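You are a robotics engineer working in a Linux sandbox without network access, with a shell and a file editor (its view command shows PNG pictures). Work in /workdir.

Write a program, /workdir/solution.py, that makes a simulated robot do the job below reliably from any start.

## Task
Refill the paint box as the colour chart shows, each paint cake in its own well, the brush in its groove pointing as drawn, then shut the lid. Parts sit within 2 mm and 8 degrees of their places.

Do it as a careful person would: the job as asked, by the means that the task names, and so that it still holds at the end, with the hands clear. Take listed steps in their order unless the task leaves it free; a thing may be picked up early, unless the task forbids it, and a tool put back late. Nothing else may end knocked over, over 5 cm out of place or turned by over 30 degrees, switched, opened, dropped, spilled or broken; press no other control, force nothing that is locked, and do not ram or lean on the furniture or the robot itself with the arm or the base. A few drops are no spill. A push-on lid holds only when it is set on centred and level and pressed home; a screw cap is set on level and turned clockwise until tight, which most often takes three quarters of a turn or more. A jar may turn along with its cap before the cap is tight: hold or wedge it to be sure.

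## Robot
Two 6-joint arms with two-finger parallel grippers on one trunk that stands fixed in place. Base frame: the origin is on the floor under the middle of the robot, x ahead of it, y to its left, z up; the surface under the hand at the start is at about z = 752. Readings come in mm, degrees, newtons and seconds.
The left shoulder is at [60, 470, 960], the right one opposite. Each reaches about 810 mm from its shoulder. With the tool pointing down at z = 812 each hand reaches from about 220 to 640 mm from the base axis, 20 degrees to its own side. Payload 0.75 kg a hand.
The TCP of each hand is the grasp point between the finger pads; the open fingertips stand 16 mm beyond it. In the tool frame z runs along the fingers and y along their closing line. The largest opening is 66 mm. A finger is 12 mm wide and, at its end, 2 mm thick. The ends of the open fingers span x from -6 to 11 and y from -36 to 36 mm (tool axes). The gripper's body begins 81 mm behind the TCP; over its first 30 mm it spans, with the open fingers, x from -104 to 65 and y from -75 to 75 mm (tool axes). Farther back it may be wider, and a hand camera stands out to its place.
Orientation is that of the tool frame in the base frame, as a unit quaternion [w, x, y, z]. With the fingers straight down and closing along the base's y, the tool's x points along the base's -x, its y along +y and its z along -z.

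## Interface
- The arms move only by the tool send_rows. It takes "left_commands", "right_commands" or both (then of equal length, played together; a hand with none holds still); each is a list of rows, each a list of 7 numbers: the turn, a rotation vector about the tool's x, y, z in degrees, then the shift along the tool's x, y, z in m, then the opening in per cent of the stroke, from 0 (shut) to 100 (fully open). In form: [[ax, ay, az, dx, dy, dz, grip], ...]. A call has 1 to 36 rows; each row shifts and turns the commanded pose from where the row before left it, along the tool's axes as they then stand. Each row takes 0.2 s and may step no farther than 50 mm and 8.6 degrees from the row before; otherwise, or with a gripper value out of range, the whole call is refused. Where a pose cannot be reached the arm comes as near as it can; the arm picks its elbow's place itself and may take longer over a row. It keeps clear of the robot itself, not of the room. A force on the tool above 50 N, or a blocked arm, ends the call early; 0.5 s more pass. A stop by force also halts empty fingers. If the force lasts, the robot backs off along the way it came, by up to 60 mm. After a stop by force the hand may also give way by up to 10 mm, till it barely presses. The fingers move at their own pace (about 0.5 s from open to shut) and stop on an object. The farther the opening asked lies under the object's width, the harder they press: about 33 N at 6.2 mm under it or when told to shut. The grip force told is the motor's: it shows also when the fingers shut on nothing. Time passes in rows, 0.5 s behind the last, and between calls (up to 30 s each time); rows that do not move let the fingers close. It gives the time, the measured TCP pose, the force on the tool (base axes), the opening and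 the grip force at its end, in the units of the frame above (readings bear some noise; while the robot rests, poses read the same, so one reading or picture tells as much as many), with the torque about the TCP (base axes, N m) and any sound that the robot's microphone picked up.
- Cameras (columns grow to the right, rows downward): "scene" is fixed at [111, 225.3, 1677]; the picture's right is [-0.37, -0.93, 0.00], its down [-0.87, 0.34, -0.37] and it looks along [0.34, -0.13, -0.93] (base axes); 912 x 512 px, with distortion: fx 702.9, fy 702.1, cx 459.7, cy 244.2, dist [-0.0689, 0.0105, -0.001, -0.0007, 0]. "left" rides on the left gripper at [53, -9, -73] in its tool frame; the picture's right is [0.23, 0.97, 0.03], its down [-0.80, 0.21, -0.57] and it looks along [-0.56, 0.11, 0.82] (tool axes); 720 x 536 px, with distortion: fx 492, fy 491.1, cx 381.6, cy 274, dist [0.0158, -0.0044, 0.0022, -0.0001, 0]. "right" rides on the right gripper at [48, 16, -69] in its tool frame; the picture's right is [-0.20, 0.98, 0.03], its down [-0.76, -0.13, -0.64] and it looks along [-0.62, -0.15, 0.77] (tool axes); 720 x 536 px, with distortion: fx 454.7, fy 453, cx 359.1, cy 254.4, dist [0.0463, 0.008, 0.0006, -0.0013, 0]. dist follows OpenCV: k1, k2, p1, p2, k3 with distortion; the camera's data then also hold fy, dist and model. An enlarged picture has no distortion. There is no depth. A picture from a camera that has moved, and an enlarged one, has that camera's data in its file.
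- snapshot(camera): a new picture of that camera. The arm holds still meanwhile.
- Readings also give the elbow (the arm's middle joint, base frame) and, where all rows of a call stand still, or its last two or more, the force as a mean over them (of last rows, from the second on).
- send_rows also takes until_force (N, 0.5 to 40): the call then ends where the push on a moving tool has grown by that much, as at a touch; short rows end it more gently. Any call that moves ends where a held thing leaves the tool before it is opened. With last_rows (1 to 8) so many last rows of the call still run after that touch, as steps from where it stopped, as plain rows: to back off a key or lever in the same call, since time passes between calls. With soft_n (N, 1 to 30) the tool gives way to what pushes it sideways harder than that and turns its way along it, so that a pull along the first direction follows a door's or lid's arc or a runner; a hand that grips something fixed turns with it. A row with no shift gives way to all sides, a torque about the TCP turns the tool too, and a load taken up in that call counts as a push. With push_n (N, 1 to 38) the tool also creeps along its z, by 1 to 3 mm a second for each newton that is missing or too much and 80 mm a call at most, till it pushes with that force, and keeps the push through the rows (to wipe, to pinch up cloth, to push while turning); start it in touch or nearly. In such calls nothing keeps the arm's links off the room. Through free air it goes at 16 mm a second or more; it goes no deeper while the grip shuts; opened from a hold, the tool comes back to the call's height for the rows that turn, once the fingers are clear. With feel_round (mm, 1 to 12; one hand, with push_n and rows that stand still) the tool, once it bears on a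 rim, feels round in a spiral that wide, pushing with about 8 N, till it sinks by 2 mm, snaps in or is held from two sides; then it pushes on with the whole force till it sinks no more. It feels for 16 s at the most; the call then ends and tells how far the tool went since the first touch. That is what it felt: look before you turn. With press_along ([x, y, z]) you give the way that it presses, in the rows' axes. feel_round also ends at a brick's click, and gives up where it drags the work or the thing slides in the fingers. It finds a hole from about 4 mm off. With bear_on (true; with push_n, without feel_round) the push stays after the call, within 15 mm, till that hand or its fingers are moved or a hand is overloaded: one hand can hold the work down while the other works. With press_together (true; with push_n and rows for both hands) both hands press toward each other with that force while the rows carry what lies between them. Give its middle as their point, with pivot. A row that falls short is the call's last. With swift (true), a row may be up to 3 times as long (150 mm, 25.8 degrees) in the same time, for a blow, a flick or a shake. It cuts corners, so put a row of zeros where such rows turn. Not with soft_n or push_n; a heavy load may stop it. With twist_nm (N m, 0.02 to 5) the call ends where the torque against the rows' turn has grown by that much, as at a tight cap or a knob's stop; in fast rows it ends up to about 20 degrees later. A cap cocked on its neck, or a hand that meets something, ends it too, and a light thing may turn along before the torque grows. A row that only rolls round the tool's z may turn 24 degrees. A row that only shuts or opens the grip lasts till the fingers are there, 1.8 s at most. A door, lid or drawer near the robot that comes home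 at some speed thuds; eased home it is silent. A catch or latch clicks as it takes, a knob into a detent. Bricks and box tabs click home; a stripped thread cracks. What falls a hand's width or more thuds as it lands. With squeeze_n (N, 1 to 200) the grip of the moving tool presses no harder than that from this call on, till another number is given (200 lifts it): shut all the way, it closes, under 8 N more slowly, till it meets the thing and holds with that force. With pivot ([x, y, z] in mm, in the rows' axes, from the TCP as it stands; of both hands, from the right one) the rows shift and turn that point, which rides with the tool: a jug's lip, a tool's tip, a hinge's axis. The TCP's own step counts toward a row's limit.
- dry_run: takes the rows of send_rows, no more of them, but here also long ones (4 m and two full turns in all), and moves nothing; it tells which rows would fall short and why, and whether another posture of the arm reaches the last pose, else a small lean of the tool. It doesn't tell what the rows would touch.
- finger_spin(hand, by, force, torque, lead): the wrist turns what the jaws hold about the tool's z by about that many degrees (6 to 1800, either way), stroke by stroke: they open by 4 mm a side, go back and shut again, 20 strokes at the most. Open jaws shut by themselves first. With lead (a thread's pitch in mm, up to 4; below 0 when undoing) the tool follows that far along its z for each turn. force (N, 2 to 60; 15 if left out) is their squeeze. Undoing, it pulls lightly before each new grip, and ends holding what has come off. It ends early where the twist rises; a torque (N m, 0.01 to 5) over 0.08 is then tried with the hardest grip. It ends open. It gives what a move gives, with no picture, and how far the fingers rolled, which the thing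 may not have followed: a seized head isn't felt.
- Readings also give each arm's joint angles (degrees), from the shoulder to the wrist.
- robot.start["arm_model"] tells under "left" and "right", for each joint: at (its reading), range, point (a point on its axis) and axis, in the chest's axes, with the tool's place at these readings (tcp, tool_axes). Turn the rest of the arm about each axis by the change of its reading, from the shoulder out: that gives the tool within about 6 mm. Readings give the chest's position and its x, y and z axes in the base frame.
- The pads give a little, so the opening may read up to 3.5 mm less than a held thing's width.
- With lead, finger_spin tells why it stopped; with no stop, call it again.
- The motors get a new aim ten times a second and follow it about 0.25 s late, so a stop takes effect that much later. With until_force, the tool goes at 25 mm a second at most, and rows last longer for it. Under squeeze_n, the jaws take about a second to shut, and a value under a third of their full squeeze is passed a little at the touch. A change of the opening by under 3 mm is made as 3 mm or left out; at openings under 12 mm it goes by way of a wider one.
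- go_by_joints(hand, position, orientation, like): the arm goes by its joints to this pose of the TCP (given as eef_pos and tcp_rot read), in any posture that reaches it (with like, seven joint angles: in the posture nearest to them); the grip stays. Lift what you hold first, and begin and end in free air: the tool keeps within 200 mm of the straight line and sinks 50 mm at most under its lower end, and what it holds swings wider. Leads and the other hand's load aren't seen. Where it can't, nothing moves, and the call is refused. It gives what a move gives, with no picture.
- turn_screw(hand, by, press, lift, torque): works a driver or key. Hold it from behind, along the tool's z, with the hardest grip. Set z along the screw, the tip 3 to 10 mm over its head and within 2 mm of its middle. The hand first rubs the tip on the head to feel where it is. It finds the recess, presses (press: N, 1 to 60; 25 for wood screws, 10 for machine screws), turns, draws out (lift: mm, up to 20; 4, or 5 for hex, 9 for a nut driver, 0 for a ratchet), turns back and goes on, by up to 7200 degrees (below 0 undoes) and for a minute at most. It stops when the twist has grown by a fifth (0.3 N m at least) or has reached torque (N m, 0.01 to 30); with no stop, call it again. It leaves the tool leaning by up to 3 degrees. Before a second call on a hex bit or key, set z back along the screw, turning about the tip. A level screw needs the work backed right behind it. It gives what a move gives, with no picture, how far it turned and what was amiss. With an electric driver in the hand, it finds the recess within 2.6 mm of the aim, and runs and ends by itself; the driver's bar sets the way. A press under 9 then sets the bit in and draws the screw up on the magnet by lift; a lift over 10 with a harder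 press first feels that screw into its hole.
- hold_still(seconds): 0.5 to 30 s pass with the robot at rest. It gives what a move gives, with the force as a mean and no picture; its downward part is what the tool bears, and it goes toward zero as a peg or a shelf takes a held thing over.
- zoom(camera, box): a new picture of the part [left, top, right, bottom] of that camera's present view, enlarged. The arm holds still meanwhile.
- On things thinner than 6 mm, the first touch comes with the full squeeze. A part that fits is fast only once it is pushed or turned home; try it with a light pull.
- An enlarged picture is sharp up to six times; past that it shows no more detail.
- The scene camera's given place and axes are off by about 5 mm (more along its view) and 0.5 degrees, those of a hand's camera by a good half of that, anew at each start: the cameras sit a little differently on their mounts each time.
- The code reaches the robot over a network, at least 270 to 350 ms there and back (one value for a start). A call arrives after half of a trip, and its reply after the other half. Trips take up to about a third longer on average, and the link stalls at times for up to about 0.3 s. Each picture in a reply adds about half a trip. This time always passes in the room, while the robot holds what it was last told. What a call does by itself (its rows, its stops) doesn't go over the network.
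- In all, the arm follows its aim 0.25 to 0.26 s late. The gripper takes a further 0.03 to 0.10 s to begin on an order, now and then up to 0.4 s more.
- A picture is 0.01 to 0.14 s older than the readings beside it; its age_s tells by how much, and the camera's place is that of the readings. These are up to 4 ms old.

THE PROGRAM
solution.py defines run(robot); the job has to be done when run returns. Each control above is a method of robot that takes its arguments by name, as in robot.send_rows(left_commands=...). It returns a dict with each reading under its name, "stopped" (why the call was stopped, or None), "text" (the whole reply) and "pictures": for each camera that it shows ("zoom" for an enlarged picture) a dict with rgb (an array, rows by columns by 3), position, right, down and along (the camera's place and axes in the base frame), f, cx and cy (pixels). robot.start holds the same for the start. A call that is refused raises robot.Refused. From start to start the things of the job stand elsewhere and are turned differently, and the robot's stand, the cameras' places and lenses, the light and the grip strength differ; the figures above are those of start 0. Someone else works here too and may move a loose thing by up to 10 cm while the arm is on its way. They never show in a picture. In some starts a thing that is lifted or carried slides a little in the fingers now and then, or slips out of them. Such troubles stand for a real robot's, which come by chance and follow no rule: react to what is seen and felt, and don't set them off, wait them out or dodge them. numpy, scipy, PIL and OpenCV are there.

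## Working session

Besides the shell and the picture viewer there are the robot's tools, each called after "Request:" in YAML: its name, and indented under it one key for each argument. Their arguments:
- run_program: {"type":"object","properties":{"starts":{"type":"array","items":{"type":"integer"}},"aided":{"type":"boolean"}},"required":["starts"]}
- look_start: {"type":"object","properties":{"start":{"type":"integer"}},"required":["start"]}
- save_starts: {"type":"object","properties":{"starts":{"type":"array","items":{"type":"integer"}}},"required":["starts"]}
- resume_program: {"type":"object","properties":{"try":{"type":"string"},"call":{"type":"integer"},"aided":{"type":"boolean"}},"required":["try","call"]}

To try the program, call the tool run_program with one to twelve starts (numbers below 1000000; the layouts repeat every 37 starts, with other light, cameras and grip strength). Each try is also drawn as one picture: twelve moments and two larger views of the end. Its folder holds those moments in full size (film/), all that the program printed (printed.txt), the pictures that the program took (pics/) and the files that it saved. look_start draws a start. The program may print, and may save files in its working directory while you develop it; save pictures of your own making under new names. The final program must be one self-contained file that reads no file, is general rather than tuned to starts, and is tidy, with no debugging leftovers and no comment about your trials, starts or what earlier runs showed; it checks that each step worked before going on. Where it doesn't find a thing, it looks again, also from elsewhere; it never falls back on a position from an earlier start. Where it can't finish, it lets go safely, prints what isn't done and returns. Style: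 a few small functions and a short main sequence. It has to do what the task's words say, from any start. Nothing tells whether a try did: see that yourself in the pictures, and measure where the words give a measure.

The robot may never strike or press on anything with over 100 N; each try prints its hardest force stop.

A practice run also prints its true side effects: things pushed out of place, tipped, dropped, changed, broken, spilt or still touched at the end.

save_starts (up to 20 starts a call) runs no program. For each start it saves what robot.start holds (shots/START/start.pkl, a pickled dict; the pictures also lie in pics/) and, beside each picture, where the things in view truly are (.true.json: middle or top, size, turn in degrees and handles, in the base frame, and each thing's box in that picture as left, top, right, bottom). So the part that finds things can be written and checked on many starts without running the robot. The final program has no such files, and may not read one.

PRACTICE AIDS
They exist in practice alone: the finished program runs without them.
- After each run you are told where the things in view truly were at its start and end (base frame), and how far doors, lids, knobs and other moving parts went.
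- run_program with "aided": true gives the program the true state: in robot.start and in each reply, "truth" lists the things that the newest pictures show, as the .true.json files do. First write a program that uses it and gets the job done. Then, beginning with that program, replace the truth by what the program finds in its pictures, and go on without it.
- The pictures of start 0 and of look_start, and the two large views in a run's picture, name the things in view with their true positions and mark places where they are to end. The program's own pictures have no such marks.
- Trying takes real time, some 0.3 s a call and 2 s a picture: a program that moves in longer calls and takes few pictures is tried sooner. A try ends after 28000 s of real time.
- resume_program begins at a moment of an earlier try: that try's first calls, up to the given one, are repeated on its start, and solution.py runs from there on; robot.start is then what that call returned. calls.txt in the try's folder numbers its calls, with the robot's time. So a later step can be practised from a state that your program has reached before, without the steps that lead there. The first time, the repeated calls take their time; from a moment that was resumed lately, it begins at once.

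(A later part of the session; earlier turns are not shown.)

```bash
cd /workdir && sed -n 400,830p solution.py
```

```text
    def colours(self, pose, points, blur=1.5):
        return self.at(self.pixels(apply(inv(self.pose) @ pose, points)), blur)

    def flat(self, plane, size, step):
        """The x-y plane of a pose seen square on, with its origin in the middle."""
        w, h = int(size[0] / step), int(size[1] / step)
        to_camera = (inv(self.pose) @ plane)[:3, [0, 1, 3]] @ [[step, 0, step * (1 - w) / 2], [0, step, step * (1 - h) / 2], [0, 0, 1]]
        flat = cv2.warpPerspective(self.image(0.7 if step < 2 else 1.5), self.lens @ to_camera, (w, h),
                                   flags=cv2.INTER_LINEAR | cv2.WARP_INVERSE_MAP, borderValue=(np.nan,) * 3)
        flat[np.add.outer(np.arange(h) * to_camera[2, 1], np.arange(w) * to_camera[2, 0]) + to_camera[2, 2] < 20] = np.nan
        return flat

    def find_edges(self, view, edges, reach, signed):
        """Search across each model edge for the steepest step (from dark on its left to light, if signed)."""
        points = apply(view, edges[:, :3])
        start = self.pixels(points)
        across = unit(self.pixels(apply(view, edges[:, :3] + 0.1 * edges[:, 3:])) - start)[:, ::-1] * [-1, 1]
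        span = np.maximum(reach * self.f / np.maximum(points[:, 2], 20), 2.5)
        offsets = np.linspace(-1, 1, 31) * span[:, None]
        profile = self.at(start[:, None] + across[:, None] * offsets[..., None], 0.7 if np.median(span) < 12 else 1.5)
        slope = np.gradient(profile, axis=1) / (span[:, None, None] / 15)
        slope = slope.mean(2) if signed else np.sqrt((slope**2).mean(2))
        seen = np.isfinite(slope).all(1)
        slope = gaussian_filter1d(np.nan_to_num(slope), np.clip(8 / np.median(span), 0.6, 3), axis=1)
        peak = slope.argmax(1)
        found = seen & (peak > 0) & (peak < 30) & (slope.max(1) > 2)
        rows, peak = np.arange(len(peak)), np.clip(peak, 1, 29)
        a, b, c = slope[rows, peak - 1], slope[rows, peak], slope[rows, peak + 1]
        offset = offsets[rows, peak] + span / 15 * np.clip((a - c) / (2 * (a - 2 * b + c) - 1e-9), -1, 1)
        return start + across * offset[:, None], across, seen, found

    def slide(self, pose, edges, moves, gap=0.5):
        """Of small moves (rows of a rotation vector and shifts), the one that lays the edges on the most colour steps."""
        view = inv(self.pose) @ pose
        start = self.pixels(apply(view, edges[:, :3]))
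        across = unit(self.pixels(apply(view, edges[:, :3] + 0.1 * edges[:, 3:])) - start)[:, ::-1] * [-1, 1]
        across *= max(1, gap * self.f / max(view[2, 3], 20))
        points = edges[:, :3] @ Rotation.from_rotvec(-moves[:, :3]).as_matrix() + moves[:, None, 3:]
        pixels = self.pixels(apply(view, points))
        steps = norm(self.at(pixels + across) - self.at(pixels - across), axis=2)
        return pose @ motion(moves[np.nan_to_num(steps / (steps + 15), nan=0.4).sum(1).argmax()])

    def fit(self, pose, edges, reaches, freedom=(10, 10, 10, 50, 50, 50), signed=True, tolerance=0.7):
        """Fit a model's edges to the picture; freedom is how far it may turn (degrees) and shift.

        Returns the pose and the shares of the edges that match and that are in view but do not.
        """
        view, change = inv(self.pose) @ pose, np.zeros(6)
        spread = np.r_[rad(freedom[:3]), freedom[3:]]
        scale = self.f / max(np.median(apply(view, edges[:, :3])[:, 2]), 20)
        for reach in reaches:
            pixels, across, seen, found = self.find_edges(view @ motion(change), edges, reach, signed)

            def misses(change):
                return ((self.pixels(apply(view @ motion(change), edges[found, :3])) - pixels[found]) * across[found]).sum(1)

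            change = robust_fit(misses, change, spread, np.maximum(0.35, reach * scale * np.array([0.3, 0.2, 0.15, 0.1, 0.1])))
        matched = (abs(misses(change)) < tolerance).sum() / len(edges)
        return pose @ motion(change), matched, seen.mean() - matched


# ---------------------------------------------------------------- the things

# The box, at a well pitch of 20: x runs along the rows, y towards the hinge, z up from the tray.
WELLS = np.array([(20.0 * (column - 2.5), y) for y in (15.9, -15.9) for column in range(6)])
WELL = (13.38, 29.8)
TRAY_HEIGHT = 15.0
SHELL, INSIDE_RIM = ((-71.5, -50, -15), (71.5, 42, 3)), ((-66, -44, -15), (66, 37, 15))
HINGE = np.array([0, 41.3, 2.3])
LID = [((-71, 0, -6), (71, 90.4, 2)), ((-13, 87, 0), (13, 91.5, 6))]
STAINS = np.array([(45, 43, 42), (42, 37, 7), (44, 32, 29), (38, 22, 25), (25, 26, 33), (11, 22, 33),
                   (17, 31, 14), (11, 18, 16), (40, 37, 30), (40, 34, 32), (34, 33, 32), (28, 28, 29)]) / 100
WELL_EDGES = edges_of([side for well in WELLS for side in rectangle(*well, *WELL)], 2.5, 2.5)
LID_EDGES = edges_of(rectangle(0, 45.2, 142, 90.4, -5.7), 4, 6)
CAKE, CAKE_ROUNDING = np.array([11.55, 27.0, 7.4]), 1.0
# The brush: x points to its tip. Handle, ferrule and hairs as (from x, to x), with the radius at each end.
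BRUSH = [((-40.85, 2.3), (-0.7, 2.65)), ((-0.7, 2.65), (28.2, 1.7)), ((28.2, 1.7), (36.0, 1.4))]
GROOVE, GROOVE_DEPTH = np.array([-1.2, -37.55]), 4.3
STEP = 1.5
# The chart: x to the right, y up the sheet, from its middle.
SWATCHES = np.array([(62.2 * (column - 2.5), y) for y in (44.9, -48.0) for column in range(6)])
SWATCH = (37.55, 66.4)
CHART_LEAN, CHART_HEIGHT, DRAWN_BRUSH, TABLE_EDGE = rad(60.4), 135.3, -122.5, -292
CHART_EDGES = np.r_[edges_of([side for swatch in SWATCHES for side in rectangle(*swatch, *SWATCH)], 7, 5),
                    edges_of(rectangle(0, -25, 387, 228)[1::2], 6, 12)]
FINGER_OUTLINE = np.array([[(14.97, 17.66, -20), (7.74, 1.96, 16)], [(7.74, -0.08, 16), (-2.1, -0.08, 16)],
                           [(-2.1, -0.08, 16), (-16.73, 3.96, -25)]])


def contrast(image, sigma):
    """How much lighter or darker than its surroundings each pixel is, from -1 to 1; 0 where hidden."""
    return np.nan_to_num(np.clip(4 * ((image + 5) / (smooth(image, sigma) + 5) - 1), -1, 1))


def pattern(places, size, colours, extent, step, angle=0.0):
    """The contrast picture of coloured rectangles on white, within an extent, turned by an angle."""
    half = (abs(turn(Z * angle)[:2, :2]) @ extent / step / 2).astype(int)
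    xy = np.dstack(np.meshgrid(*[np.arange(-h, h + 1) * step for h in half])) @ turn(Z * angle)[:2, :2]
    image = np.ones((*xy.shape[:2], 3), np.float32)
    for place, colour in zip(places, colours):
        image += np.clip((np.array(size) / 2 - abs(xy - place)) / step + 0.5, 0, 1).prod(2)[..., None] * (colour - 1)
    inside = (abs(xy) <= np.array(extent) / 2).all(2)
    image[~inside] = np.nan
    image = contrast(200 * image, 4)
    image[inside] -= image[inside].mean(0)
    return image / abs(image).sum()


def best_match(image, template, step):
    scores = cv2.matchTemplate(image, template, cv2.TM_CCORR)
    _, score, _, place = cv2.minMaxLoc(scores)
    return score, shift(*(place - (np.array(scores.shape[::-1]) - 1) / 2) * step)


def search_chart(picture):
    """The chart's pose in a picture and how well it fits, with no guess to start from."""
    template = pattern(SWATCHES, SWATCH, np.full((12, 3), 0.3), (380, 176), 5)
    matches = []
    for distance, facing in grid(range(420, 800, 28), rad([-108, -90, -72])):
        plane = shift(distance, 160, 885) @ turn(Z * facing) @ turn(X * CHART_LEAN)
        score, place = best_match(contrast(picture.flat(plane, (950, 380), 5), 4), template, 5)
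        matches.append((score, plane @ place))
    fits = [picture.fit(pose, CHART_EDGES, (12, 8, 4, 2)) for _, pose in sorted(matches, key=lambda m: -m[0])[:2]]
    pose = max(fits, key=lambda f: f[1])[0]
    fits += [picture.fit(pose @ shift(x=side * 62.2), CHART_EDGES, (4, 2)) for side in (-1, 1)]
    return max(fits, key=lambda f: f[1] - f[2])


def search_box(scene, picture, around, size, angles):
    """How well the wells' pattern shows near a pose; then the fitted pose and its shares of matched and missed edges."""
    step = 2.5 * scene.scale
    image = contrast(picture.flat(around, size, step), 4)
    _, place, angle = max(((*best_match(image, pattern(WELLS, WELL, scene.well_colours, (130, 72), 2.5, angle), step), angle)
                           for angle in rad(angles)), key=lambda match: match[0])
    edges, freedom = WELL_EDGES * scene.scale, (2, 2, 10, 50, 50, 50)
    pose = picture.fit(around @ place @ turn(Z * angle), edges, (4, 3, 2), freedom)[0]
    alike = [pose @ shift(x * scene.scale) @ turn(Z * flip) for x, flip in grid((0, -20, 20), (0, np.pi))]
    pose = min(alike, key=lambda box: box_mismatch(scene, picture, box))
    return box_mismatch(scene, picture, pose), *picture.fit(pose, edges, (2, 1), freedom)


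def box_colours(scene, picture, box, points):
    """The colours at points of the box as shares of its tray's white; NaN where hidden."""
    walls = picture.colours(box, grid(range(-60, 61, 20), range(-24, 25, 6), [0]) * scene.scale, 0.7)
    return picture.colours(box, points * scene.scale) / np.nanpercentile(walls, 70, axis=0)


def box_mismatch(scene, picture, box):
    """How unlike what they should hold the wells look; 1 if all are hidden."""
    inside = np.c_[WELLS, np.full(12, -1.5)][:, None] + grid((-3, 0, 3), range(-9, 10, 3), [0])
    difference = np.sqrt(np.median(box_colours(scene, picture, box, inside), axis=1)) - np.sqrt(scene.well_colours)
    return np.nan_to_num(np.nanmean(norm(difference - 0.6 * difference.mean(1, keepdims=True), axis=1)), nan=1)


def oddness(scene, picture, plane, size, step):
    """How each spot's colour differs from the table round it, weighted, with the weight as a fourth channel.

    A change of shade counts less than one of hue, and glare has little weight.
    """
    flat, eye = picture.flat(plane, size, step), (inv(plane) @ picture.pose)[:3, 3]
    for block in [PLATFORM, scene.chart_block(), scene.shell_block(), scene.lid_blocks()[0]]:
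        rays = apply(inv(plane), block.corners) - eye
        covered = eye[:2] + rays[:, :2] * eye[2] / np.clip(-rays[:, 2:], 5, eye[2])
        hull = cv2.convexHull((covered / step + np.array(flat.shape[1::-1]) / 2).round().astype(np.int32))
        cv2.polylines(cv2.fillConvexPoly(flat, hull, (np.nan,) * 3), [hull], True, (np.nan,) * 3, 3)
    filled = np.nan_to_num(np.where(np.isnan(flat), np.nanmedian(flat[::4, ::4], axis=(0, 1)), flat))
    table = np.float32(cv2.medianBlur(filled.astype(np.uint8), int(25 / step) * 2 + 1))
    ratio = np.log((flat + 20) / (table + 20))
    weight = np.maximum((table / picture.arm.white).mean(2, keepdims=True), 0.45) ** -6 * np.isfinite(flat[..., :1])
    return np.float32(np.dstack([weight * np.nan_to_num(ratio - 0.5 * ratio.mean(2, keepdims=True)), weight]))


def patch(middle, size, angle, half):
    """A filter that takes the mean over a rectangle, given in a frame turned by an angle."""
    xy = np.dstack(np.meshgrid(*[np.arange(-half, half + 1) * STEP] * 2)) @ turn(Z * angle)[:2, :2]
    mask = np.clip((np.array(size) / 2 - abs(xy - middle)) / STEP + 0.5, 0, 1).prod(2)
    return np.float32(mask / mask.sum())


def cake_scores(odd, angle):
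    """How much a cake's outline stands out where it does so least."""
    colour = unit(cv2.filter2D(odd, -1, patch((0, 0), (8, 23), angle, 9)))
    borders = [((2.5 * i, 6 * j), (11 * i, 6 * j), (4, 11)) for i in (-1, 1) for j in (-1, 1)]
    borders += [((0, 10 * j), (0, 19.5 * j), (8, 4)) for j in (-1, 1)]
    return np.min([(cv2.filter2D(odd, -1, patch(inner, size, angle, 15) - patch(outer, size, angle, 15)) * colour).sum(2)
                   for inner, outer, size in borders], axis=0)


def brush_scores(odd, angle):
    """How much a red handle and a golden ferrule stand out."""
    scores = []
    for x, length, hue in ((-21, 36, (0.8, -0.5, -0.3)), (13, 24, (0.45, 0.35, -0.8))):
        tint = odd @ np.float32(hue)
        sides = sum(patch((x, y), (length, 3), angle, 28) for y in (-7, 7)) / 2
        scores.append(cv2.filter2D(np.minimum(tint, 0.5), -1, patch((x, 0), (length, 3), angle, 28)) - cv2.filter2D(abs(tint), -1, sides))
    return np.minimum(*scores) + 0.3 * sum(scores)


def spot(scene, pictures, plane, size, scorer, angles, count, radius=np.inf):
    """The places on a plane that look most like a thing, as (score, pose), the best first."""
    step = STEP * scene.scale
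    total = sum(oddness(scene, picture, plane, size, step) for picture in pictures)
    odd = total[..., :3] / (total[..., 3:] + 1e-6)
    scores = np.array([scorer(odd, angle) for angle in angles])
    unrest = np.where(total[..., 3] > 0, np.minimum(norm(odd, axis=2), 0.12), 0.12)
    best, places = scores.max(0) * (cv2.blur(1 - unrest / 0.12, (29, 29), borderType=cv2.BORDER_CONSTANT) / 0.55), []
    offsets = np.dstack(np.meshgrid(*[(np.arange(n) - (n - 1) / 2) * step for n in best.shape[::-1]]))
    best[norm(offsets, axis=2) > radius] = -1
    for _ in range(count):
        _, score, _, (x, y) = cv2.minMaxLoc(best)
        places.append((score, plane @ shift(*offsets[y, x]) @ turn(Z * angles[scores[:, y, x].argmax()])))
        cv2.circle(best, (x, y), 9, -1, -1)
    return places


def tone(colour):
    """A colour, as a share of white, on a scale where like distances look alike."""
    logs = np.log(colour + 0.6 * colour.mean(-1, keepdims=True) + 0.1)
    return logs - 0.7 * logs.mean(-1, keepdims=True)


class Cake:
    """A paint cake: x across it, y along it, z up. Its pose is None while its place is unknown."""

    angles, scores = rad(range(0, 180, 12)), staticmethod(cake_scores)
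    ways_round, skews, leans, highest_grip = (0, 180), (0, -14, 14, -28, 28), (0,), 5.3
    nudges, footprint = range(0, 360, 45), (10.5, 27)
    handle, bare = 0.0, 3.4  # where along x it is held, and how much of it stays below the fingertips
    play, slack = np.array([0.55, 0.7, 1.5]), np.array([0.7, 1.4])
    face, shown = grid(np.linspace(-0.25, 0.25, 5), np.linspace(-0.3, 0.3, 7), [0.5]), staticmethod(copy.copy)

    def __init__(self, scene, well):
        self.name, self.well, self.colour = f"paint cake {well + 1}", well, 1.1 * scene.palette[well]
        self.size = CAKE * scene.scale
        self.grips = [(0, self.size[1]), (90, self.size[0])]
        self.seat = shift(*WELLS[well] * scene.scale, self.size[2] / 2)
        self.pose, self.last_seen, self.looks, self.done = None, None, None, False

    def edges(self, eye):
        """The edges of the rounded block that show from an eye in its own frame."""
        half, rows = self.size / 2 - CAKE_ROUNDING, []
        for axis, i, j in itertools.product(range(3), (-1, 1), (-1, 1)):
            outward, way = np.roll([0, i, j], axis), np.eye(3)[axis]
            faces = (eye * outward > half).sum()
            if faces:
                bulge = outward if faces == 2 else np.cross(way, eye - half * outward)
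                middle = half * outward + unit(bulge) * np.sign(bulge @ outward) * CAKE_ROUNDING
                rows.append(edges_of([(middle - half * way, middle + half * way)], 1.0 * faces, 0.7))
        return np.vstack(rows)


class Brush:
    """The brush: x points to its tip."""

    name, angles, scores = "the brush", rad(range(0, 360, 5)), staticmethod(brush_scores)
    ways_round, skews, leans, highest_grip = (0,), (0, -15, 15, -30, 30, -45, 45, -60, 60), (0, -6, 6, -12, 12), 2.7
    nudges, footprint = (90, -90), (39, 4)
    handle, bare = -21.0, 0.0  # held in the middle, it would leave the fingers no room to open beside the box's catch
    play, slack = np.array([0.5, 0.7, 1.5]), np.array([0.45, 1.3])
    face, shown = grid(np.linspace(-0.4, -0.1, 7), [0], [0]), staticmethod(Picture.hues)
    colour = np.array([0.75, 0.2, 0.17])

    def __init__(self, scene, direction):
        self.scale, self.size = scene.scale, np.array([81, 5.3, 5.3]) * scene.scale
        self.grips = [(0, self.size[1]), (180, self.size[1])]
        self.seat = shift(*GROOVE * scene.scale, self.size[2] / 2) @ turn(Z * direction)
        self.pose, self.last_seen, self.looks, self.done = None, None, None, False

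    def edges(self, eye):
        side = unit(np.cross(X, eye))
        front = np.cross(side, X)
        flanks = [[X * x + sign * radius * side for x, radius in piece] for piece in BRUSH[:2] for sign in (-1, 1)]
        rings = [[X * x + radius * (0.93 * front + sign * 0.5 * side) for sign in (-1, 1)] for x, radius in BRUSH[1]]
        butt = X * BRUSH[0][0][0] + 1.7 * np.sign(eye[0] - BRUSH[0][0][0]) * front
        return np.r_[edges_of(flanks, 1.5, 2), edges_of(rings + [[butt - side, butt + side]], 0.3, 0)] * self.scale


def body(part, pose):
    return Block(pose, -part.size / 2, part.size / 2)


def outline(part, picture, pose):
    return part.edges((inv(pose) @ picture.pose)[:3, 3])


def colour_of(part, picture, pose):
    return np.nanmedian(picture.colours(pose, part.face * part.size), axis=0) / picture.arm.white


def patchiness(part, picture, pose):
    """How much the colour varies over a part's face."""
    logs = np.log(picture.colours(pose, part.face * part.size) / picture.arm.white + 0.12)
    return np.nanpercentile(norm(logs - np.nanmedian(logs, axis=0), axis=1), 80)


def mismatch(part, colour):
    return np.nan_to_num(norm(tone(colour) - tone(part.colour)), nan=1)


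def stands_out(part, picture, pose):
    """How much a part's colour differs from that of most of its surroundings."""
    around = picture.colours(pose, edges_of(rectangle(0, 0, *part.size[:2] + 10), 3, 0)[:, :3]) / picture.arm.white
    return np.nanpercentile(norm(np.log((around + 0.12) / (colour_of(part, picture, pose) + 0.12)), axis=1), 25)


def fit_part(part, picture, pose, span, depth=1.0):
    """A part that lies level within a span of a pose: its fitted pose and its shares of matched and missed edges."""
    picture, steps, turns = part.shown(picture), np.arange(-span, span + 0.1, 0.8), np.linspace(-4, 4, 5) / part.size.max()
    pose = picture.slide(pose, outline(part, picture, pose)[::2], grid([0], [0], turns, steps, steps, [0]))
    freedom = (0.01, 0.01, 5, 5, 5, depth)
    return picture.fit(pose, outline(part, picture, pose), (1.3, 1.0, 0.8, 0.6), freedom, signed=False, tolerance=1.0)


def fit_lying(part, picture, pose, span, depth=1.0):
    """The same for a part on the table, where a cake may also lie on its side."""
    fit = fit_part(part, picture, pose, span, depth)
    if isinstance(part, Cake) and fit[1] < 0.5:
        rolled, higher = copy.copy(part), shift(z=(part.size[0] - part.size[2]) / 2)
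        rolled.size = part.size[::-1]
        pose, matched, missed = fit_part(rolled, picture, higher @ pose, span, depth)
        if matched > fit[1] + 0.2:
            return inv(higher) @ pose, matched, missed
    return fit


def search_part(scene, part, picture, near):
    """The best fit of a part of this kind within a few centimetres of a pose."""
    window = (part.size.max() + 90,) * 2
    places = spot(scene, [picture], levelled(near), window, part.scores, part.angles, 2, 25)
    return max((fit_lying(part, picture, pose, 11) for pose in [near] + [pose for _, pose in places]), key=lambda fit: fit[1])


def tray_likeness(scene, part, picture):
    """For spots just over the tray, how much more they look like a part than like what lies below them."""
    spots = grid(*[np.arange(-half, half + 1) * STEP for half in (34, 48)], [3]).reshape(69, 97, 3)[..., [1, 0, 2]]
    eye = (inv(scene.box) @ picture.pose)[:3, 3] / scene.scale
    below = (spots + (spots - eye) * 3 / eye[2])[..., None, :2]
    outside = (abs(below - WELLS) - np.array(WELL) / 2).max(3)
    possible = np.dstack([outside < 1.5, outside.min(2) > -1.5])
    seen = tone(box_colours(scene, picture, scene.box, spots))
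    unlike = norm(seen[:, :, None] - tone(np.vstack([scene.well_colours, np.ones(3), 0.9 * part.colour])), axis=3)
    return np.clip(np.where(possible, unlike[..., :-1], 1).min(2) - unlike[..., -1], -0.6, 0.25)


def spot_on_tray(scene, part, likeness):
    """(score, pose in the box's frame) of the place on the tray that looks most like a part's footprint."""
    places = []
    for angle in rad(range(0, 180, 6)):
        scores = cv2.filter2D(np.float32(np.nan_to_num(likeness)), -1, patch((0, 0), part.footprint, angle, 14))
        _, score, _, place = cv2.minMaxLoc(scores[6:-10, 5:-5])
        xy = np.subtract(place, (43, 28)) * STEP * scene.scale
        places.append((score, shift(*xy, part.size[2] / 2) @ turn(Z * angle)))
    return max(places, key=lambda place: place[0])


def calibrate_mount(arm, pictures):
    """Place the hand camera by the outline of the open fingers against the pictures' mean."""
    sides = []
    for side in (1, -1):
        outline = (FINGER_OUTLINE + Y * pictures[0].width / 2) * [1, side, 1]
        sides += list(outline[:, ::side])
    mean = copy.copy(pictures[0])
    mean.rgb, mean.hidden = sum(np.float32(p.rgb) for p in pictures) / len(pictures), 0 * mean.hidden
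    tool, matched, _ = mean.fit(mean.tool, edges_of(sides, 1.2, 1.2), (8, 6, 4, 2, 1, 0.6), (0.3, 0.3, 0.3, 4, 4, 4))
    if matched > 0.7:
        arm.mount = inv(tool) @ mean.pose
    for picture in pictures:
        picture.hide_fingers()


def read_chart(scene, sightings):
    """Take each camera's white and the twelve colours from the chart; returns the angle at which the brush is drawn."""
    swatches = np.c_[SWATCHES, np.zeros(12)][:, None] + grid((-10, 0, 10), range(-12, 25, 6), [0])
    ends = np.array([grid(np.arange(40, 101, 10) * side, [DRAWN_BRUSH], [0]) for side in (-1, 1)])
    whites, colours, redness = {arm: [] for arm in scene.arms}, [], []
    for _, picture, view, _ in sightings:
        chart = picture.pose @ view
        white = np.nanmedian(picture.colours(chart, grid(np.arange(-2, 3) * 62.2, (-60, -40, 30, 60), [0])), axis=0)
        whites[picture.arm].append(white)
        colours.append(np.median(picture.colours(chart, swatches), axis=1) / white)
        redness.append(np.log(picture.colours(chart, ends) / white + 0.12) @ (1, -1, 0))
    for arm in scene.arms:
        arm.white = np.nanmedian(whites[arm], axis=0)
    scene.palette = np.nanmedian(colours, axis=0)
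    left, right = (np.array(redness) > 0.6).sum((0, 2))
    if np.isnan(scene.palette).any() or left == right:
        raise Trouble("the colour chart could not be read")
    return np.pi if right > left else 0.0


class Scene:
    """What is known about the table and the things on it."""

    def __init__(self, robot):
        self.arms = [Arm(robot, "left"), Arm(robot, "right")]
        self.chart = self.box = self.home = self.table = None
        self.scale, self.lid = 1.0, rad(122)
        self.busy = self.palette = None
        self.parts = []
        self.well_colours = STAINS.copy()

    def clicks(self):
        return sum(arm.clicks for arm in self.arms)

    def loose(self):
        return [part for part in self.parts if part.pose is not None and not part.done]

    def chart_block(self):
        return Block(self.chart, (-213, -158, -150), (213, 154, 3))

    def shell_block(self):
        return Block(self.box, *np.array(SHELL) * self.scale)

    def lid_frame(self, angle):
        """y runs from the hinge to the lid's free edge, z out of its inner face."""
        return self.box @ shift(*HINGE * self.scale) @ turn(X * (np.pi - angle))

    def lid_blocks(self):
        return [Block(self.lid_frame(self.lid), *np.array(limits) * self.scale) for limits in LID]

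    def calibrate(self, sightings):
        """Fit the joint offsets, the poses of chart and box and the box's scale to all sightings of them."""
        corners = {"chart": grid((-150, 150), (-60, 60), [0]), "box": grid((-60, 60), (-40, 40), [0])}
        chart, box = levelled(self.chart), np.eye(4) if self.box is None else levelled(self.box)
        spread = np.r_[rad([1.5, 1.5, 1.5, 3, 3, 3] * 2), [0.3, 60, 60, 60] * 2, rad(0.2), 0.05]

        def misses(x):
            """Adopt these values, and tell how far the sightings then lie from the things."""
            self.arms[0].offset, self.arms[1].offset = x[:6], x[6:12]
            self.chart = chart @ motion(np.r_[0, 0, x[12:16]]) @ turn(X * (CHART_LEAN + x[20]))
            poses, sizes = {"chart": self.chart, "box": box @ motion(np.r_[0, 0, x[16:20]])}, {"chart": 1, "box": 1 + x[21]}
```

```bash
cd /workdir && sed -n 830,1290p solution.py
```

```text
            poses, sizes = {"chart": self.chart, "box": box @ motion(np.r_[0, 0, x[16:20]])}, {"chart": 1, "box": 1 + x[21]}
            self.box, self.scale = None if self.box is None else poses["box"], sizes["box"]
            return np.concatenate([(apply(picture.pose, apply(view, corners[kind]) * sizes[kind])
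                                    - apply(poses[kind], corners[kind] * sizes[kind])).ravel() * matched
                                   for kind, picture, view, matched in sightings])

        start = np.r_[self.arms[0].offset, self.arms[1].offset, np.zeros(10)]
        misses(robust_fit(misses, start, spread, (5, 3, 2, 1, 0.5, 0.5, 0.4, 0.4)))


# ---------------------------------------------------------------- planning

DOWN = turn(Y * np.pi)
TILTS, LEANS = rad([-40, -32, -22, -11, 0, 11, 22, 32]), (0, -7, 7, -14, 14)
# Shutting the lid: its angle, how far the fingers reach down from its edge, and which one bears on it (-1 behind, 1 in front).
# A finger that bears always draws out towards the edge; rubbing the other way, it would drag the light box along.
SWEEP = [(122, 20, 0), (122, 20, -0.5), (120, 20, -1), (109, 16, -1), (98, 12, -1), (86, 9, -1), (86, 9, -0.6), (86, 32, -0.6),
         (82, 32, -1), (66, 29, -1), (53, 19, 1), (34, 10, 1), (15, 0, 1)]
SWEEP_OPENING = 44.0
BODY = np.r_[grid((-20, 0, 20), range(-75, 76, 10), (-74, -90)), grid((40, 52, 65), range(-32, 33, 16), (-68, -80, -94)),
             grid(range(-115, -20, 12), (-25, 0, 25), (-84, -107, -130)),
             [(36 * np.cos(a), 36 * np.sin(a), z) for a, z in grid(rad(range(0, 360, 45)), range(-240, -100, 30))]]


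@functools.cache
def hand_points(opening):
    fingers = [a + (b - a) * part for side in (1, -1) for a, b in itertools.pairwise(finger_sections(opening, side))
               for part in (0, 0.12, 0.25, 0.5, 0.75, 1)]
    return np.vstack(fingers + [BODY])


def tall_things(scene, with_lid=True):
    """The robot's own platform and shoulders, the chart, the low and the tall things behind it, and the open lid."""
    blocks = [PLATFORM] + [Block(shift(*arm.shoulder), (-88, -80, -120), (88, 80, 50)) for arm in scene.arms]
    if scene.chart is not None:
        blocks += [scene.chart_block()] + [Block(levelled(scene.chart), (-900, front, -200), (900, 500, height - CHART_HEIGHT))
                                           for front, height in ((-22, 40), (70, 250))]
    return blocks + scene.lid_blocks() if with_lid and scene.lid and scene.box is not None else blocks


def strain(arm, pose):
    """How far a pose stretches the arm (mm from shoulder to wrist); infinite if a joint cannot take it."""
    q = np.degrees(arm.solve(pose) - arm.offset)
    possible = (q > [-150, -95, 19, -100, 12, -166]).all() and (q < [150, 66, 168, 100, 120, 166]).all()
    stretch = norm(arm.reach(pose))
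    return stretch if possible and stretch < STRETCH + 0.1 else np.inf


def travel(scene, arm, goal):
    """Go to a pose over the top of whatever is in the way, with the other arm out of it."""
    for other in scene.arms:
        if other is not arm and scene.busy is other:
            park(scene, other)
    scene.busy = arm
    ends, blocks, points = (arm.pose, goal), tall_things(scene), np.r_[hand_points(round(arm.opening)), arm.load]
    if scene.table is not None:
        blocks.append(Block(np.eye(4), (0, -2000, 0), (2000, 2000, scene.table + 20)))
    short = norm((goal - arm.pose)[:2, 3]) < 25 and norm(rotation_of(inv(goal) @ arm.pose)) < 0.3
    wanted = np.array([min([22] + [clearance([block], apply(end, points)) - 1 for end in ends]) for block in blocks])
    for height in np.arange(min(end[2, 3] for end in ends), 1150, 12):
        over = [shift(z=max(0, height - end[2, 3])) @ end for end in ends]
        swept = np.array([apply(arm.forward(arm.between(*over, part)), points) for part in np.linspace(0, 1, 25)])
        if ([clearance([block], swept) for block in blocks] >= (wanted if short else np.maximum(wanted, 12))).all():
            break
    arm.move(*over, goal, speed=0.6 if short else 1)


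def hover(scene, arm, goal):
    """Go to a pose well above a goal from which the camera shows it between the fingers."""
    target, back, points = apply(goal, FINGERTIP), unit(goal[:2, 0]), hand_points(round(arm.opening))
    for height, distance in itertools.product((110, 70, 40), range(0, 141, 20)):
        pose, eye = shift(*back * distance, height) @ goal, arm.mount[:3, 3]
        pose = arm.within_reach(pose @ shift(y=eye[1] * (apply(inv(pose), target) - FINGERTIP)[2] / (FINGERTIP - eye)[2]))
        _, y, z = apply(inv(pose @ arm.mount), target)
        if y > -0.36 * z and strain(arm, pose) < np.inf and clearance(tall_things(scene), apply(pose, points)) > 8:
            return travel(scene, arm, pose)
    return travel(scene, arm, shift(z=25) @ goal)


def park(scene, arm):
    travel(scene, arm, shift(300, 470 * arm.sign, 1020) @ DOWN)
    scene.busy = None


def viewpoint(scene, arm, target, distance, earlier, yaws=range(0, 360, 30), slant=33):
    """A pose that shows the target clear of the fingers and is unlike the earlier ones; None if there is none."""
    sight = unit([16, 0, 16] - arm.mount[:3, 3])
    focus = shift(*-(arm.mount[:3, 3] + sight * distance))
    blocks, points, options = tall_things(scene), np.r_[hand_points(OPEN), arm.load], []
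    for yaw, tip, lean in rad(grid(yaws, (-35, -20, -5, 10), (-25, 0, 25))):
        pose = shift(*target) @ turn(Z * yaw) @ turn(X * lean) @ turn(-Y * tip) @ DOWN @ focus
        if strain(arm, pose) < 590 and (pose[:3, :3] @ sight)[2] < -np.cos(rad(slant)):
            novelty = min([norm(pose[:3, :3] - other[:3, :3]) for other in earlier], default=0)
            options.append((min(novelty, 1) - 0.1 * norm(arm.solve(pose) - arm.joints), pose))
    for _, pose in sorted(options, key=lambda option: -option[0]):
        line = np.linspace((pose @ arm.mount)[:3, 3], target, 60)
        if clearance(blocks, apply(pose, points)) > 30 and clearance(blocks, line) > 12:
            return pose
    return None


Way = collections.namedtuple("Way", "cost arm pose hold span opening kind")


def standing(tilt):
    """The tool's pose when its fingertips stand on the origin, tilted about their closing line."""
    return shift(z=4.9 * abs(np.sin(tilt)) + 0.4) @ turn(Y * tilt) @ DOWN @ shift(*-FINGERTIP)


def awkwardness(arm, tool, opening, tall, low):
    """A cost for coming down on a pose near the end of the arm's reach or close to other things."""
    stretch = max(strain(arm, tool @ turn(Z * rad(roll))) for roll in (-7, 7))
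    if stretch == np.inf:
        return np.inf
    points = apply(tool, np.r_[hand_points(round(opening)), np.linspace(arm.mount[:3, 3], FINGERTIP, 12)])
    room = min(clearance(tall, points + grid([0], [0], (-3, 15, 30, 50, 80))[:, None]), clearance(low, points - 3 * Z) + 3)
    return np.inf if room < 2.5 else (max(0, stretch - 570) / 15) ** 2 + (max(0, 11 - room) / 3) ** 2


def ways_to_hold(scene, part, pose, leans=(0,), skews=(0,), kinds=None):
    """The best way of each kind (arm, grip, tilt) to hold a part at a pose.

    A way has the part's pose, turned or leant as the fingers would have it, and the tool's pose relative to that.
    """
    tall, low, ways = tall_things(scene), [], {}
    if pose[2, 3] < scene.table + 8:
        low = [scene.shell_block()] + [body(other, other.pose) for other in scene.loose()
                                       if other is not part and norm(other.pose[:3, 3] - pose[:3, 3]) < 80]
    for kind in kinds or itertools.product(scene.arms, part.grips, TILTS):
        arm, (yaw, span), tilt = kind
        hold = shift(part.handle, 0, part.bare - part.size[2] / 2) @ turn(Z * rad(yaw)) @ standing(tilt)
        # At a cake's ends, a fingertip could wedge in the gap of its well.
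        cost = 0 if low or span < 20 else np.inf
        best = Way(np.inf, arm, pose, hold, span, OPEN, kind)
        for lean, skew, flip in itertools.product(leans, skews if span < 20 else (0,), part.ways_round):
            total = cost + (tilt / rad(30)) ** 2 + (lean / 6) ** 2 + (skew / 14) ** 2
            touch, slope = (span + 13 * abs(np.sin(rad(skew)))) / np.cos(rad(skew)), abs(np.sin(rad(lean)))
            opening = touch + (14 if low else 10)
            # A leaning hand stands on one fingertip, and the other one must not pass over the part as they shut.
            grips = arm.held is not None or max(part.bare, slope * opening / 2) + slope * touch / 2 < part.highest_grip
            if total < best.cost and grips:
                turned = turn(Z * rad(flip + skew)) @ turn(apply(turn(Z * rad(yaw)), X) * rad(lean))
                posed = pose @ shift(part.handle) @ turned @ shift(-part.handle)
                total += awkwardness(arm, posed @ hold, opening, tall, low)
                best = Way(total, arm, posed, hold, span, opening, kind) if total < best.cost else best
        ways[kind] = best
    return ways


def takes_and_puts(scene, part):
    return (ways_to_hold(scene, part, part.pose, part.leans, part.skews),
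            ways_to_hold(scene, part, scene.box @ part.seat, part.leans))


def least_cost(ways):
    return min(way.cost for way in ways.values())


def cheapest(takes, puts):
    return min(((takes[kind].cost + puts[kind].cost, takes[kind], puts[kind]) for kind in takes), key=lambda pair: pair[0])


def free_spots(scene, part):
    """Places on the table where a part can be put down, those that both arms reach best first."""
    ground = shift(z=scene.table + part.size[2] / 2 - scene.chart[2, 3]) @ levelled(scene.chart)
    depths = [depth for depth in range(-265, -124, 15) if depth > TABLE_EDGE + part.size.max() / 2 + 5]
    spots = apply(ground, grid(range(-280, 331, 15), depths, [0]))
    blocks = [scene.shell_block()] + [body(other, other.pose) for other in scene.loose() if other is not part]
    room = np.min([block.distances(spots + Z * height) - margin for things, height, margin in
                   ((blocks, 0, 18), (tall_things(scene), 80, 40)) for block in things], axis=0)
    spots = spots[room > part.size.max() / 2]
    spots, chosen = spots[np.argsort(np.max([norm(spots - arm.shoulder, axis=1) for arm in scene.arms], axis=0))], []
    for spot in spots:
        if all(norm(spot - other) > 40 for other in chosen):
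            chosen.append(spot)
    return chosen


def plan_carry(scene, part):
    """(cost, way to take, way to put, whether into the box): straight there, or to a spot from which that is easier."""
    takes, puts = takes_and_puts(scene, part)
    plans = [(*cheapest(takes, puts), True)]
    takes = ways_to_hold(scene, part, part.pose, LEANS, part.skews)
    for index, spot in enumerate(free_spots(scene, part)):
        if min(plan[0] for plan in plans) < 3 + 0.5 * index:
            break
        for yaw in range(0, 360 // len(part.ways_round), 30):
            between = ways_to_hold(scene, part, shift(*spot) @ turn(Z * rad(yaw)))
            cost, take, put = cheapest(takes, between)
            plans.append((2 + 0.5 * cost + cheapest(between, puts)[0], take, put, False))
    return min(plans, key=lambda plan: plan[0])


def plan_rest(scene, part, kind, topple=False):
    """A way to put a held part back on the table; if it is to topple over, with the hand leaning far to one side."""
    kind, leans = ((*kind[:2], 0), (-42, 42)) if topple else (kind, (0,))
    ways = [ways_to_hold(scene, part, shift(*spot) @ turn(Z * rad(yaw)), leans, kinds=[kind])[kind]
            for spot in free_spots(scene, part) for yaw in range(0, 360 // len(part.ways_round), 30)]
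    if all(way.cost == np.inf for way in ways):
        raise Trouble(f"there is no free spot for {part.name}")
    return min(ways, key=lambda way: way.cost + norm((way.pose - scene.box)[:3, 3]) / 150 + norm(way.arm.reach(way.pose @ way.hold)) / 100)


def astride_lid(scene, frame):
    """Frames parallel to this one along which fingertips astride the lid's edge lead it down."""
    section, frames = np.r_[grid([0], np.arange(90.4, 0, -1), (-6, 1)), [(0, 91, 5)]] * scene.scale, []
    for angle, depth, side in np.vstack([np.linspace(a, b, 5)[1:] for a, b in itertools.pairwise(SWEEP)]):
        lid = inv(frame) @ scene.lid_frame(rad(angle))
        points = apply(lid, section)
        level = apply(lid, grid([0], [90.4 * scene.scale - depth], (-6, 4)))[:, 2].min()
        front, back = np.percentile(points[points[:, 2] > level - 1, 1], (0, 100))
        spare = SWEEP_OPENING - 4 - (back - front)
        frames.append(frame @ shift(0, (front + back + side * spare) / 2, level))
    return frames


def plan_sweep(scene):
    """(cost, arm, poses) for leading the lid down."""
    best, others = (np.inf, None, None), tall_things(scene, with_lid=False)
    for along, lean in itertools.product((0, -25, 25), (0, 15, 30, -15)):
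        frames = astride_lid(scene, scene.box @ shift(along) @ turn(X * rad(lean)))
        for arm, flip, tilt in itertools.product(scene.arms, (0, np.pi), TILTS):
            poses = [frame @ turn(Z * flip) @ standing(tilt) for frame in frames]
            cost = (along / 20) ** 2 + ((lean - 5) / 25) ** 2 + (tilt / rad(30)) ** 2
            if cost < best[0]:
                cost += max(awkwardness(arm, pose, SWEEP_OPENING, others, []) for pose in poses[3::4])
                best = (cost, arm, poses) if cost < best[0] else best
    return best


def plan_press(scene, point, slide=np.zeros(3), lid_stays=False):
    """(cost, arm, pose) for standing the shut fingertips on a point and sliding it along."""
    options, before, after = [], tall_things(scene), tall_things(scene, with_lid=lid_stays)
    for arm, yaw, tilt in itertools.product(scene.arms, rad(range(0, 360, 15)), TILTS):
        pose = shift(*point) @ turn(Z * yaw) @ standing(tilt)
        cost = max(awkwardness(arm, pose, 0, before, []), awkwardness(arm, shift(*slide) @ pose, 0, after, []))
        options.append((cost + (tilt / rad(20)) ** 2, arm, pose))
    return min(options, key=lambda option: option[0])


def plan_nudge(scene, part):
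    """(arm, pose, slide) for pushing a part over free table to where it is much easier to take; None if no push helps."""
    limit, best = least_cost(ways_to_hold(scene, part, part.pose, LEANS, part.skews)) - 8, None
    blocks = [scene.shell_block(), scene.chart_block()] + [body(other, other.pose) for other in scene.loose() if other is not part]
    rim = apply(part.pose, edges_of(rectangle(0, 0, *part.size[:2]), 4, 0)[:, :3])
    for length, angle in grid((20, 40, 60), rad(part.nudges)):
        way = (part.pose @ turn(Z * angle))[:3, 0]
        start = part.pose[:3, 3] - way * (np.ptp(rim @ way) / 2 + 7) - Z * (part.size[2] / 2 - 2.2)
        on_table = apply(inv(levelled(scene.chart)), rim + length * way)[:, 1].min() > TABLE_EDGE + 30
        if on_table and clearance(blocks, start) > 6 and clearance(blocks, rim + np.linspace(6 * way, length * way, 12)[:, None]) > 2:
            cost = length / 10 + least_cost(ways_to_hold(scene, part, shift(*length * way) @ part.pose, skews=part.skews))
            if cost < limit:
                effort, arm, pose = plan_press(scene, start, (length + 4) * way, lid_stays=True)
                if cost + effort < limit:
                    limit, best = cost + effort, (arm, pose, (length + 4) * way)
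    return best


def strayed(scene):
    """A cost for the box having been pushed from where it stood."""
    return (max(0, norm(scene.box[:2, 3] - scene.home) - 25) / 5) ** 2


def plan_room(scene, cost_in):
    """The slide of the box over free table that lowers a cost most; None if none helps."""
    best, moved = (cost_in(scene) + strayed(scene) - 2, None), copy.copy(scene)
    for length, angle in grid((20, 40, 60, 90, 120), rad(range(0, 360, 45))):
        slide = length * turn(Z * angle)[:3, 0]
        moved.box = shift(*slide) @ scene.box
        depths = apply(inv(levelled(scene.chart)), moved.shell_block().corners)[:, 1]
        lid = np.linspace(*moved.lid_blocks()[0].corners[[2, 6]], 9)
        on_the_way = np.linspace(0, slide, int(length / 20), endpoint=False)[:, None]
        free = all(moved.shell_block().distances(body(part, part.pose).corners + on_the_way).min() > 8 for part in scene.loose())
        free &= TABLE_EDGE < depths.min() and depths.max() < -80 and clearance([scene.chart_block(), PLATFORM], lid) > 10
        if free and (cost := length / 40 + strayed(moved)) < best[0]:
            best = min(best, (cost + cost_in(moved), slide), key=lambda option: option[0])
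    return best[1]


# ---------------------------------------------------------------- looking round

# Safe places to look for the chart from: x, y, z, then how far the hand is turned and tipped forward (degrees).
LOOKOUTS = {"left": [(260, 400, 1020, -25, 15), (280, 200, 1040, -25, 12), (260, 90, 1030, 15, 14),
                     (250, 520, 1000, -45, 22), (250, 280, 1080, 5, 5), (260, 0, 1020, -10, 18)],
            "right": [(290, -220, 1000, 35, 22), (290, 30, 1030, 40, 16), (250, -60, 1050, 15, 12),
                      (330, 0, 1040, 65, 22), (250, -350, 1000, 45, 25), (250, 50, 1020, 0, 18)]}


def find_chart(scene, arm):
    """Look for the chart until this arm has seen it well."""
    pictures, fits = [], []
    for x, y, z, yaw, tip in LOOKOUTS[arm.side]:
        travel(scene, arm, shift(x, y, z) @ turn(Z * rad(yaw)) @ turn(-Y * rad(tip)) @ DOWN)
        pictures.append(arm.look())
        fits.append(search_chart(pictures[-1]))
        chart, matched, missed = max(fits, key=lambda fit: fit[1] - 2 * fit[2])
        if len(fits) >= 3 and matched - 2 * missed > 0.45:
            break
    if matched - missed < 0.25:
        raise Trouble("the colour chart was not found")
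    if scene.chart is None:
        scene.chart = chart
    calibrate_mount(arm, pictures)
    return pictures


def chart_sightings(scene, pictures, search):
    sightings = []
    for picture in pictures:
        fits = [picture.fit(scene.chart, CHART_EDGES, (14, 8, 4, 2))] + ([search_chart(picture)] if search else [])
        pose, matched, missed = max(fits, key=lambda fit: fit[1] - fit[2])
        if matched > 0.25 and missed < 0.3 * matched:
            sightings.append(("chart", picture, inv(picture.pose) @ pose, matched))
    return sightings


def scan(scene, arm, spots):
    """Pictures of spots on the table, given along the chart's foot and away from the robot."""
    pictures = []
    for spot in spots:
        target = apply(levelled(scene.chart), (*spot, -CHART_HEIGHT))
        way = scene.chart[:3, 3] + 150 * X - target
        yaws = np.degrees(np.arctan2(way[1], way[0])) + np.array([-30, 0, 30])
        pose = viewpoint(scene, arm, target, 370, [p.tool for p in scene.pictures + pictures if p.arm is arm], yaws)
        if pose is not None:
            travel(scene, arm, pose)
            pictures.append(arm.look())
    return pictures


def views(scene, arm, target, distances, slant=33):
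    """Pictures of a target from these distances, one by one and each from another side."""
    earlier = []
    for distance in distances:
        pose = viewpoint(scene, arm, target, distance, earlier, slant=slant)
        if pose is not None:
            travel(scene, arm, pose)
            earlier.append(pose)
            yield arm.look()


def study_chart(scene):
    """Read the chart, with further looks at it while some of it has not been seen."""
    for along in (-130, 130, 0, -60, 60):
        with contextlib.suppress(Trouble):
            return read_chart(scene, chart_sightings(scene, scene.pictures, False))
        target = apply(scene.chart, (along, 0, 20))
        scene.pictures += views(scene, nearest_arm(scene, target), target, (340, 280, 220), 70)
    return read_chart(scene, chart_sightings(scene, scene.pictures, True))


def survey(scene):
    """Find chart and box, and calibrate both arms on them."""
    left, right = scene.arms
    scene.busy = right
    scene.pictures = find_chart(scene, left) + find_chart(scene, right)
    scene.calibrate(chart_sightings(scene, scene.pictures, True))
    scene.pictures += scan(scene, right, [(140, -120), (140, -250), (320, -120), (320, -250)])
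    scene.pictures += scan(scene, left, [(-260, -130), (-260, -250), (-60, -130), (140, -120), (140, -250), (-60, -240)])
    for arm in scene.arms:
        calibrate_mount(arm, [p for p in scene.pictures if p.arm is arm])
    scene.calibrate(chart_sightings(scene, scene.pictures, True))
    scene.table = scene.chart[2, 3] - CHART_HEIGHT
    anywhere = shift(420, 170, scene.table + TRAY_HEIGHT)
    fits = [search_box(scene, picture, anywhere, (560, 700), range(0, 360, 10)) for picture in scene.pictures]
    _, scene.box, _, _ = max(fits, key=lambda fit: fit[2] - fit[0])
    scene.pictures += views(scene, left, scene.box[:3, 3], (280, 240, 200, 180))
    brush_direction = study_chart(scene)
    sightings = chart_sightings(scene, scene.pictures, False)
    for picture in scene.pictures:
        _, pose, matched, missed = search_box(scene, picture, levelled(scene.box), (230, 170), [0])
        if matched > 0.4 and missed < 0.7 * matched:
            sightings.append(("box", picture, inv(picture.pose) @ pose, matched))
    scene.calibrate(sightings)
    scene.table, scene.home = scene.box[2, 3] - TRAY_HEIGHT * scene.scale, scene.box[:2, 3]
    scene.parts = [Cake(scene, well) for well in range(12)] + [Brush(scene, brush_direction)]


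def nearest_arm(scene, point):
    return min(scene.arms, key=lambda arm: norm(arm.shoulder - point) - 120 * (arm is scene.busy))


def follow_box(scene, picture):
    """Bring the box's pose up to date; returns whether the picture shows it."""
    box, matched, missed = picture.fit(scene.box, WELL_EDGES * scene.scale, (4, 2, 1, 0.6), (1, 1, 5, 20, 20, 20))
    unlike, *a_well_off = [box_mismatch(scene, picture, box @ shift(x * scene.scale)) for x in (0, -20, 20)]
    if matched < 0.1 or missed > 0.7 * matched or (unlike > 0.2 and missed > 0.3 * matched) or min(a_well_off) + 0.04 < unlike < 1:
        unlike, box, matched, missed = search_box(scene, picture, levelled(scene.box), (400, 360), range(-40, 41, 8))
        if matched < 0.25 or missed > 0.7 * matched or unlike > 0.2:
            return False
    if norm((box - scene.box)[:2, 3]) > 45:
        scene.home = box[:2, 3]
    scene.box = box
    return True


def find_box(scene, arm):
    if not any(follow_box(scene, picture) for picture in views(scene, arm, scene.box[:3, 3], (260, 340, 340, 400), 40)):
        raise Trouble("the paint box was not found")


def find_lid(scene, arm):
    """Bring the box's pose up to date by the outline of its lowered lid; returns whether that shows."""
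    for picture in views(scene, arm, scene.box[:3, 3], (260, 320), 25):
        lid, edges = scene.lid_frame(0), LID_EDGES * scene.scale
        found = picture.slide(lid, edges[::2], grid([0], [0], rad(range(-12, 13, 4)), *[range(-60, 61, 4)] * 2, [0]), gap=3)
        found, matched, missed = picture.fit(found, edges, (5, 3, 2), (3, 1, 5, 10, 10, 2), signed=False, tolerance=2.5)
        if matched > 0.4 and missed < 0.4 * matched and not follow_box(scene, picture):
            scene.box = levelled(found @ inv(lid) @ scene.box)
            scene.box[2, 3] = scene.table + TRAY_HEIGHT * scene.scale
            return True
    return False


def close_up(scene, place, pictures):
    """A picture of a place from near and above: one of these if there is one, else a new one, which joins them."""
    for picture in pictures[::-1]:
        sight = picture.pose[:3, 3] - place[:3, 3]
        in_view = np.isfinite(picture.colours(place, grid((-25, 0, 25), (-25, 0, 25), [0]))).all()
        line = place[:3, 3] + np.linspace(0, sight, 40)
        if in_view and norm(sight) < 300 and unit(sight)[2] > 0.9 and clearance(scene.lid_blocks(), line) > 15:
            return picture
    for slant, arm in itertools.product((14, 28, 45), [nearest_arm(scene, place[:3, 3])] + scene.arms):
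        pose = viewpoint(scene, arm, place[:3, 3], 230, [], slant=slant)
        if pose is not None:
            travel(scene, arm, pose)
            pictures.append(arm.look())
            return pictures[-1]
    return None


def likely_places(scene, parts, pictures):
    """Places that look like a part of this kind: first near where one was last, then on the table in front of the chart."""
    kind, ground = parts[0], shift(z=scene.table + parts[0].size[2] / 2 - scene.chart[2, 3]) @ levelled(scene.chart)
    last, near, others = [part.last_seen for part in parts if part.last_seen is not None], [], []
    for score, place in spot(scene, pictures, ground @ shift(30, -160), (1100, 370), kind.scores, kind.angles, 120):
        depth = (inv(ground) @ place)[1, 3]
        if score > 0.05 and depth > TABLE_EDGE:
            if any(norm(place[:2, 3] - seen[:2]) < 115 for seen in last):
                near.append(place)
            elif depth < -35:
                others.append(place)
    return near + others


def looks_right(parts, picture, pose):
    """Whether a pose holds an even patch of colour that stands out, suits one of the parts and is the right way round."""
    kind = parts[0]
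    unlike = [min(mismatch(part, colour_of(kind, picture, pose @ turn(Z * flip))) for part in parts) for flip in (0, np.pi)]
    return stands_out(kind, picture, pose) - 2 * patchiness(kind, picture, pose) > 0.08 and unlike[0] < min(0.6, unlike[1] + 0.04)


def confirmed(scene, parts, arm, pose):
    """Whether one of the parts shows at a pose on a second, closer look."""
    for picture in views(scene, arm, pose[:3, 3], (150, 170, 230), 45):
        again, matched, _ = fit_lying(parts[0], picture, pose, 8)
        if matched > 0.35 and looks_right(parts, picture, again):
            return True
    return False
```

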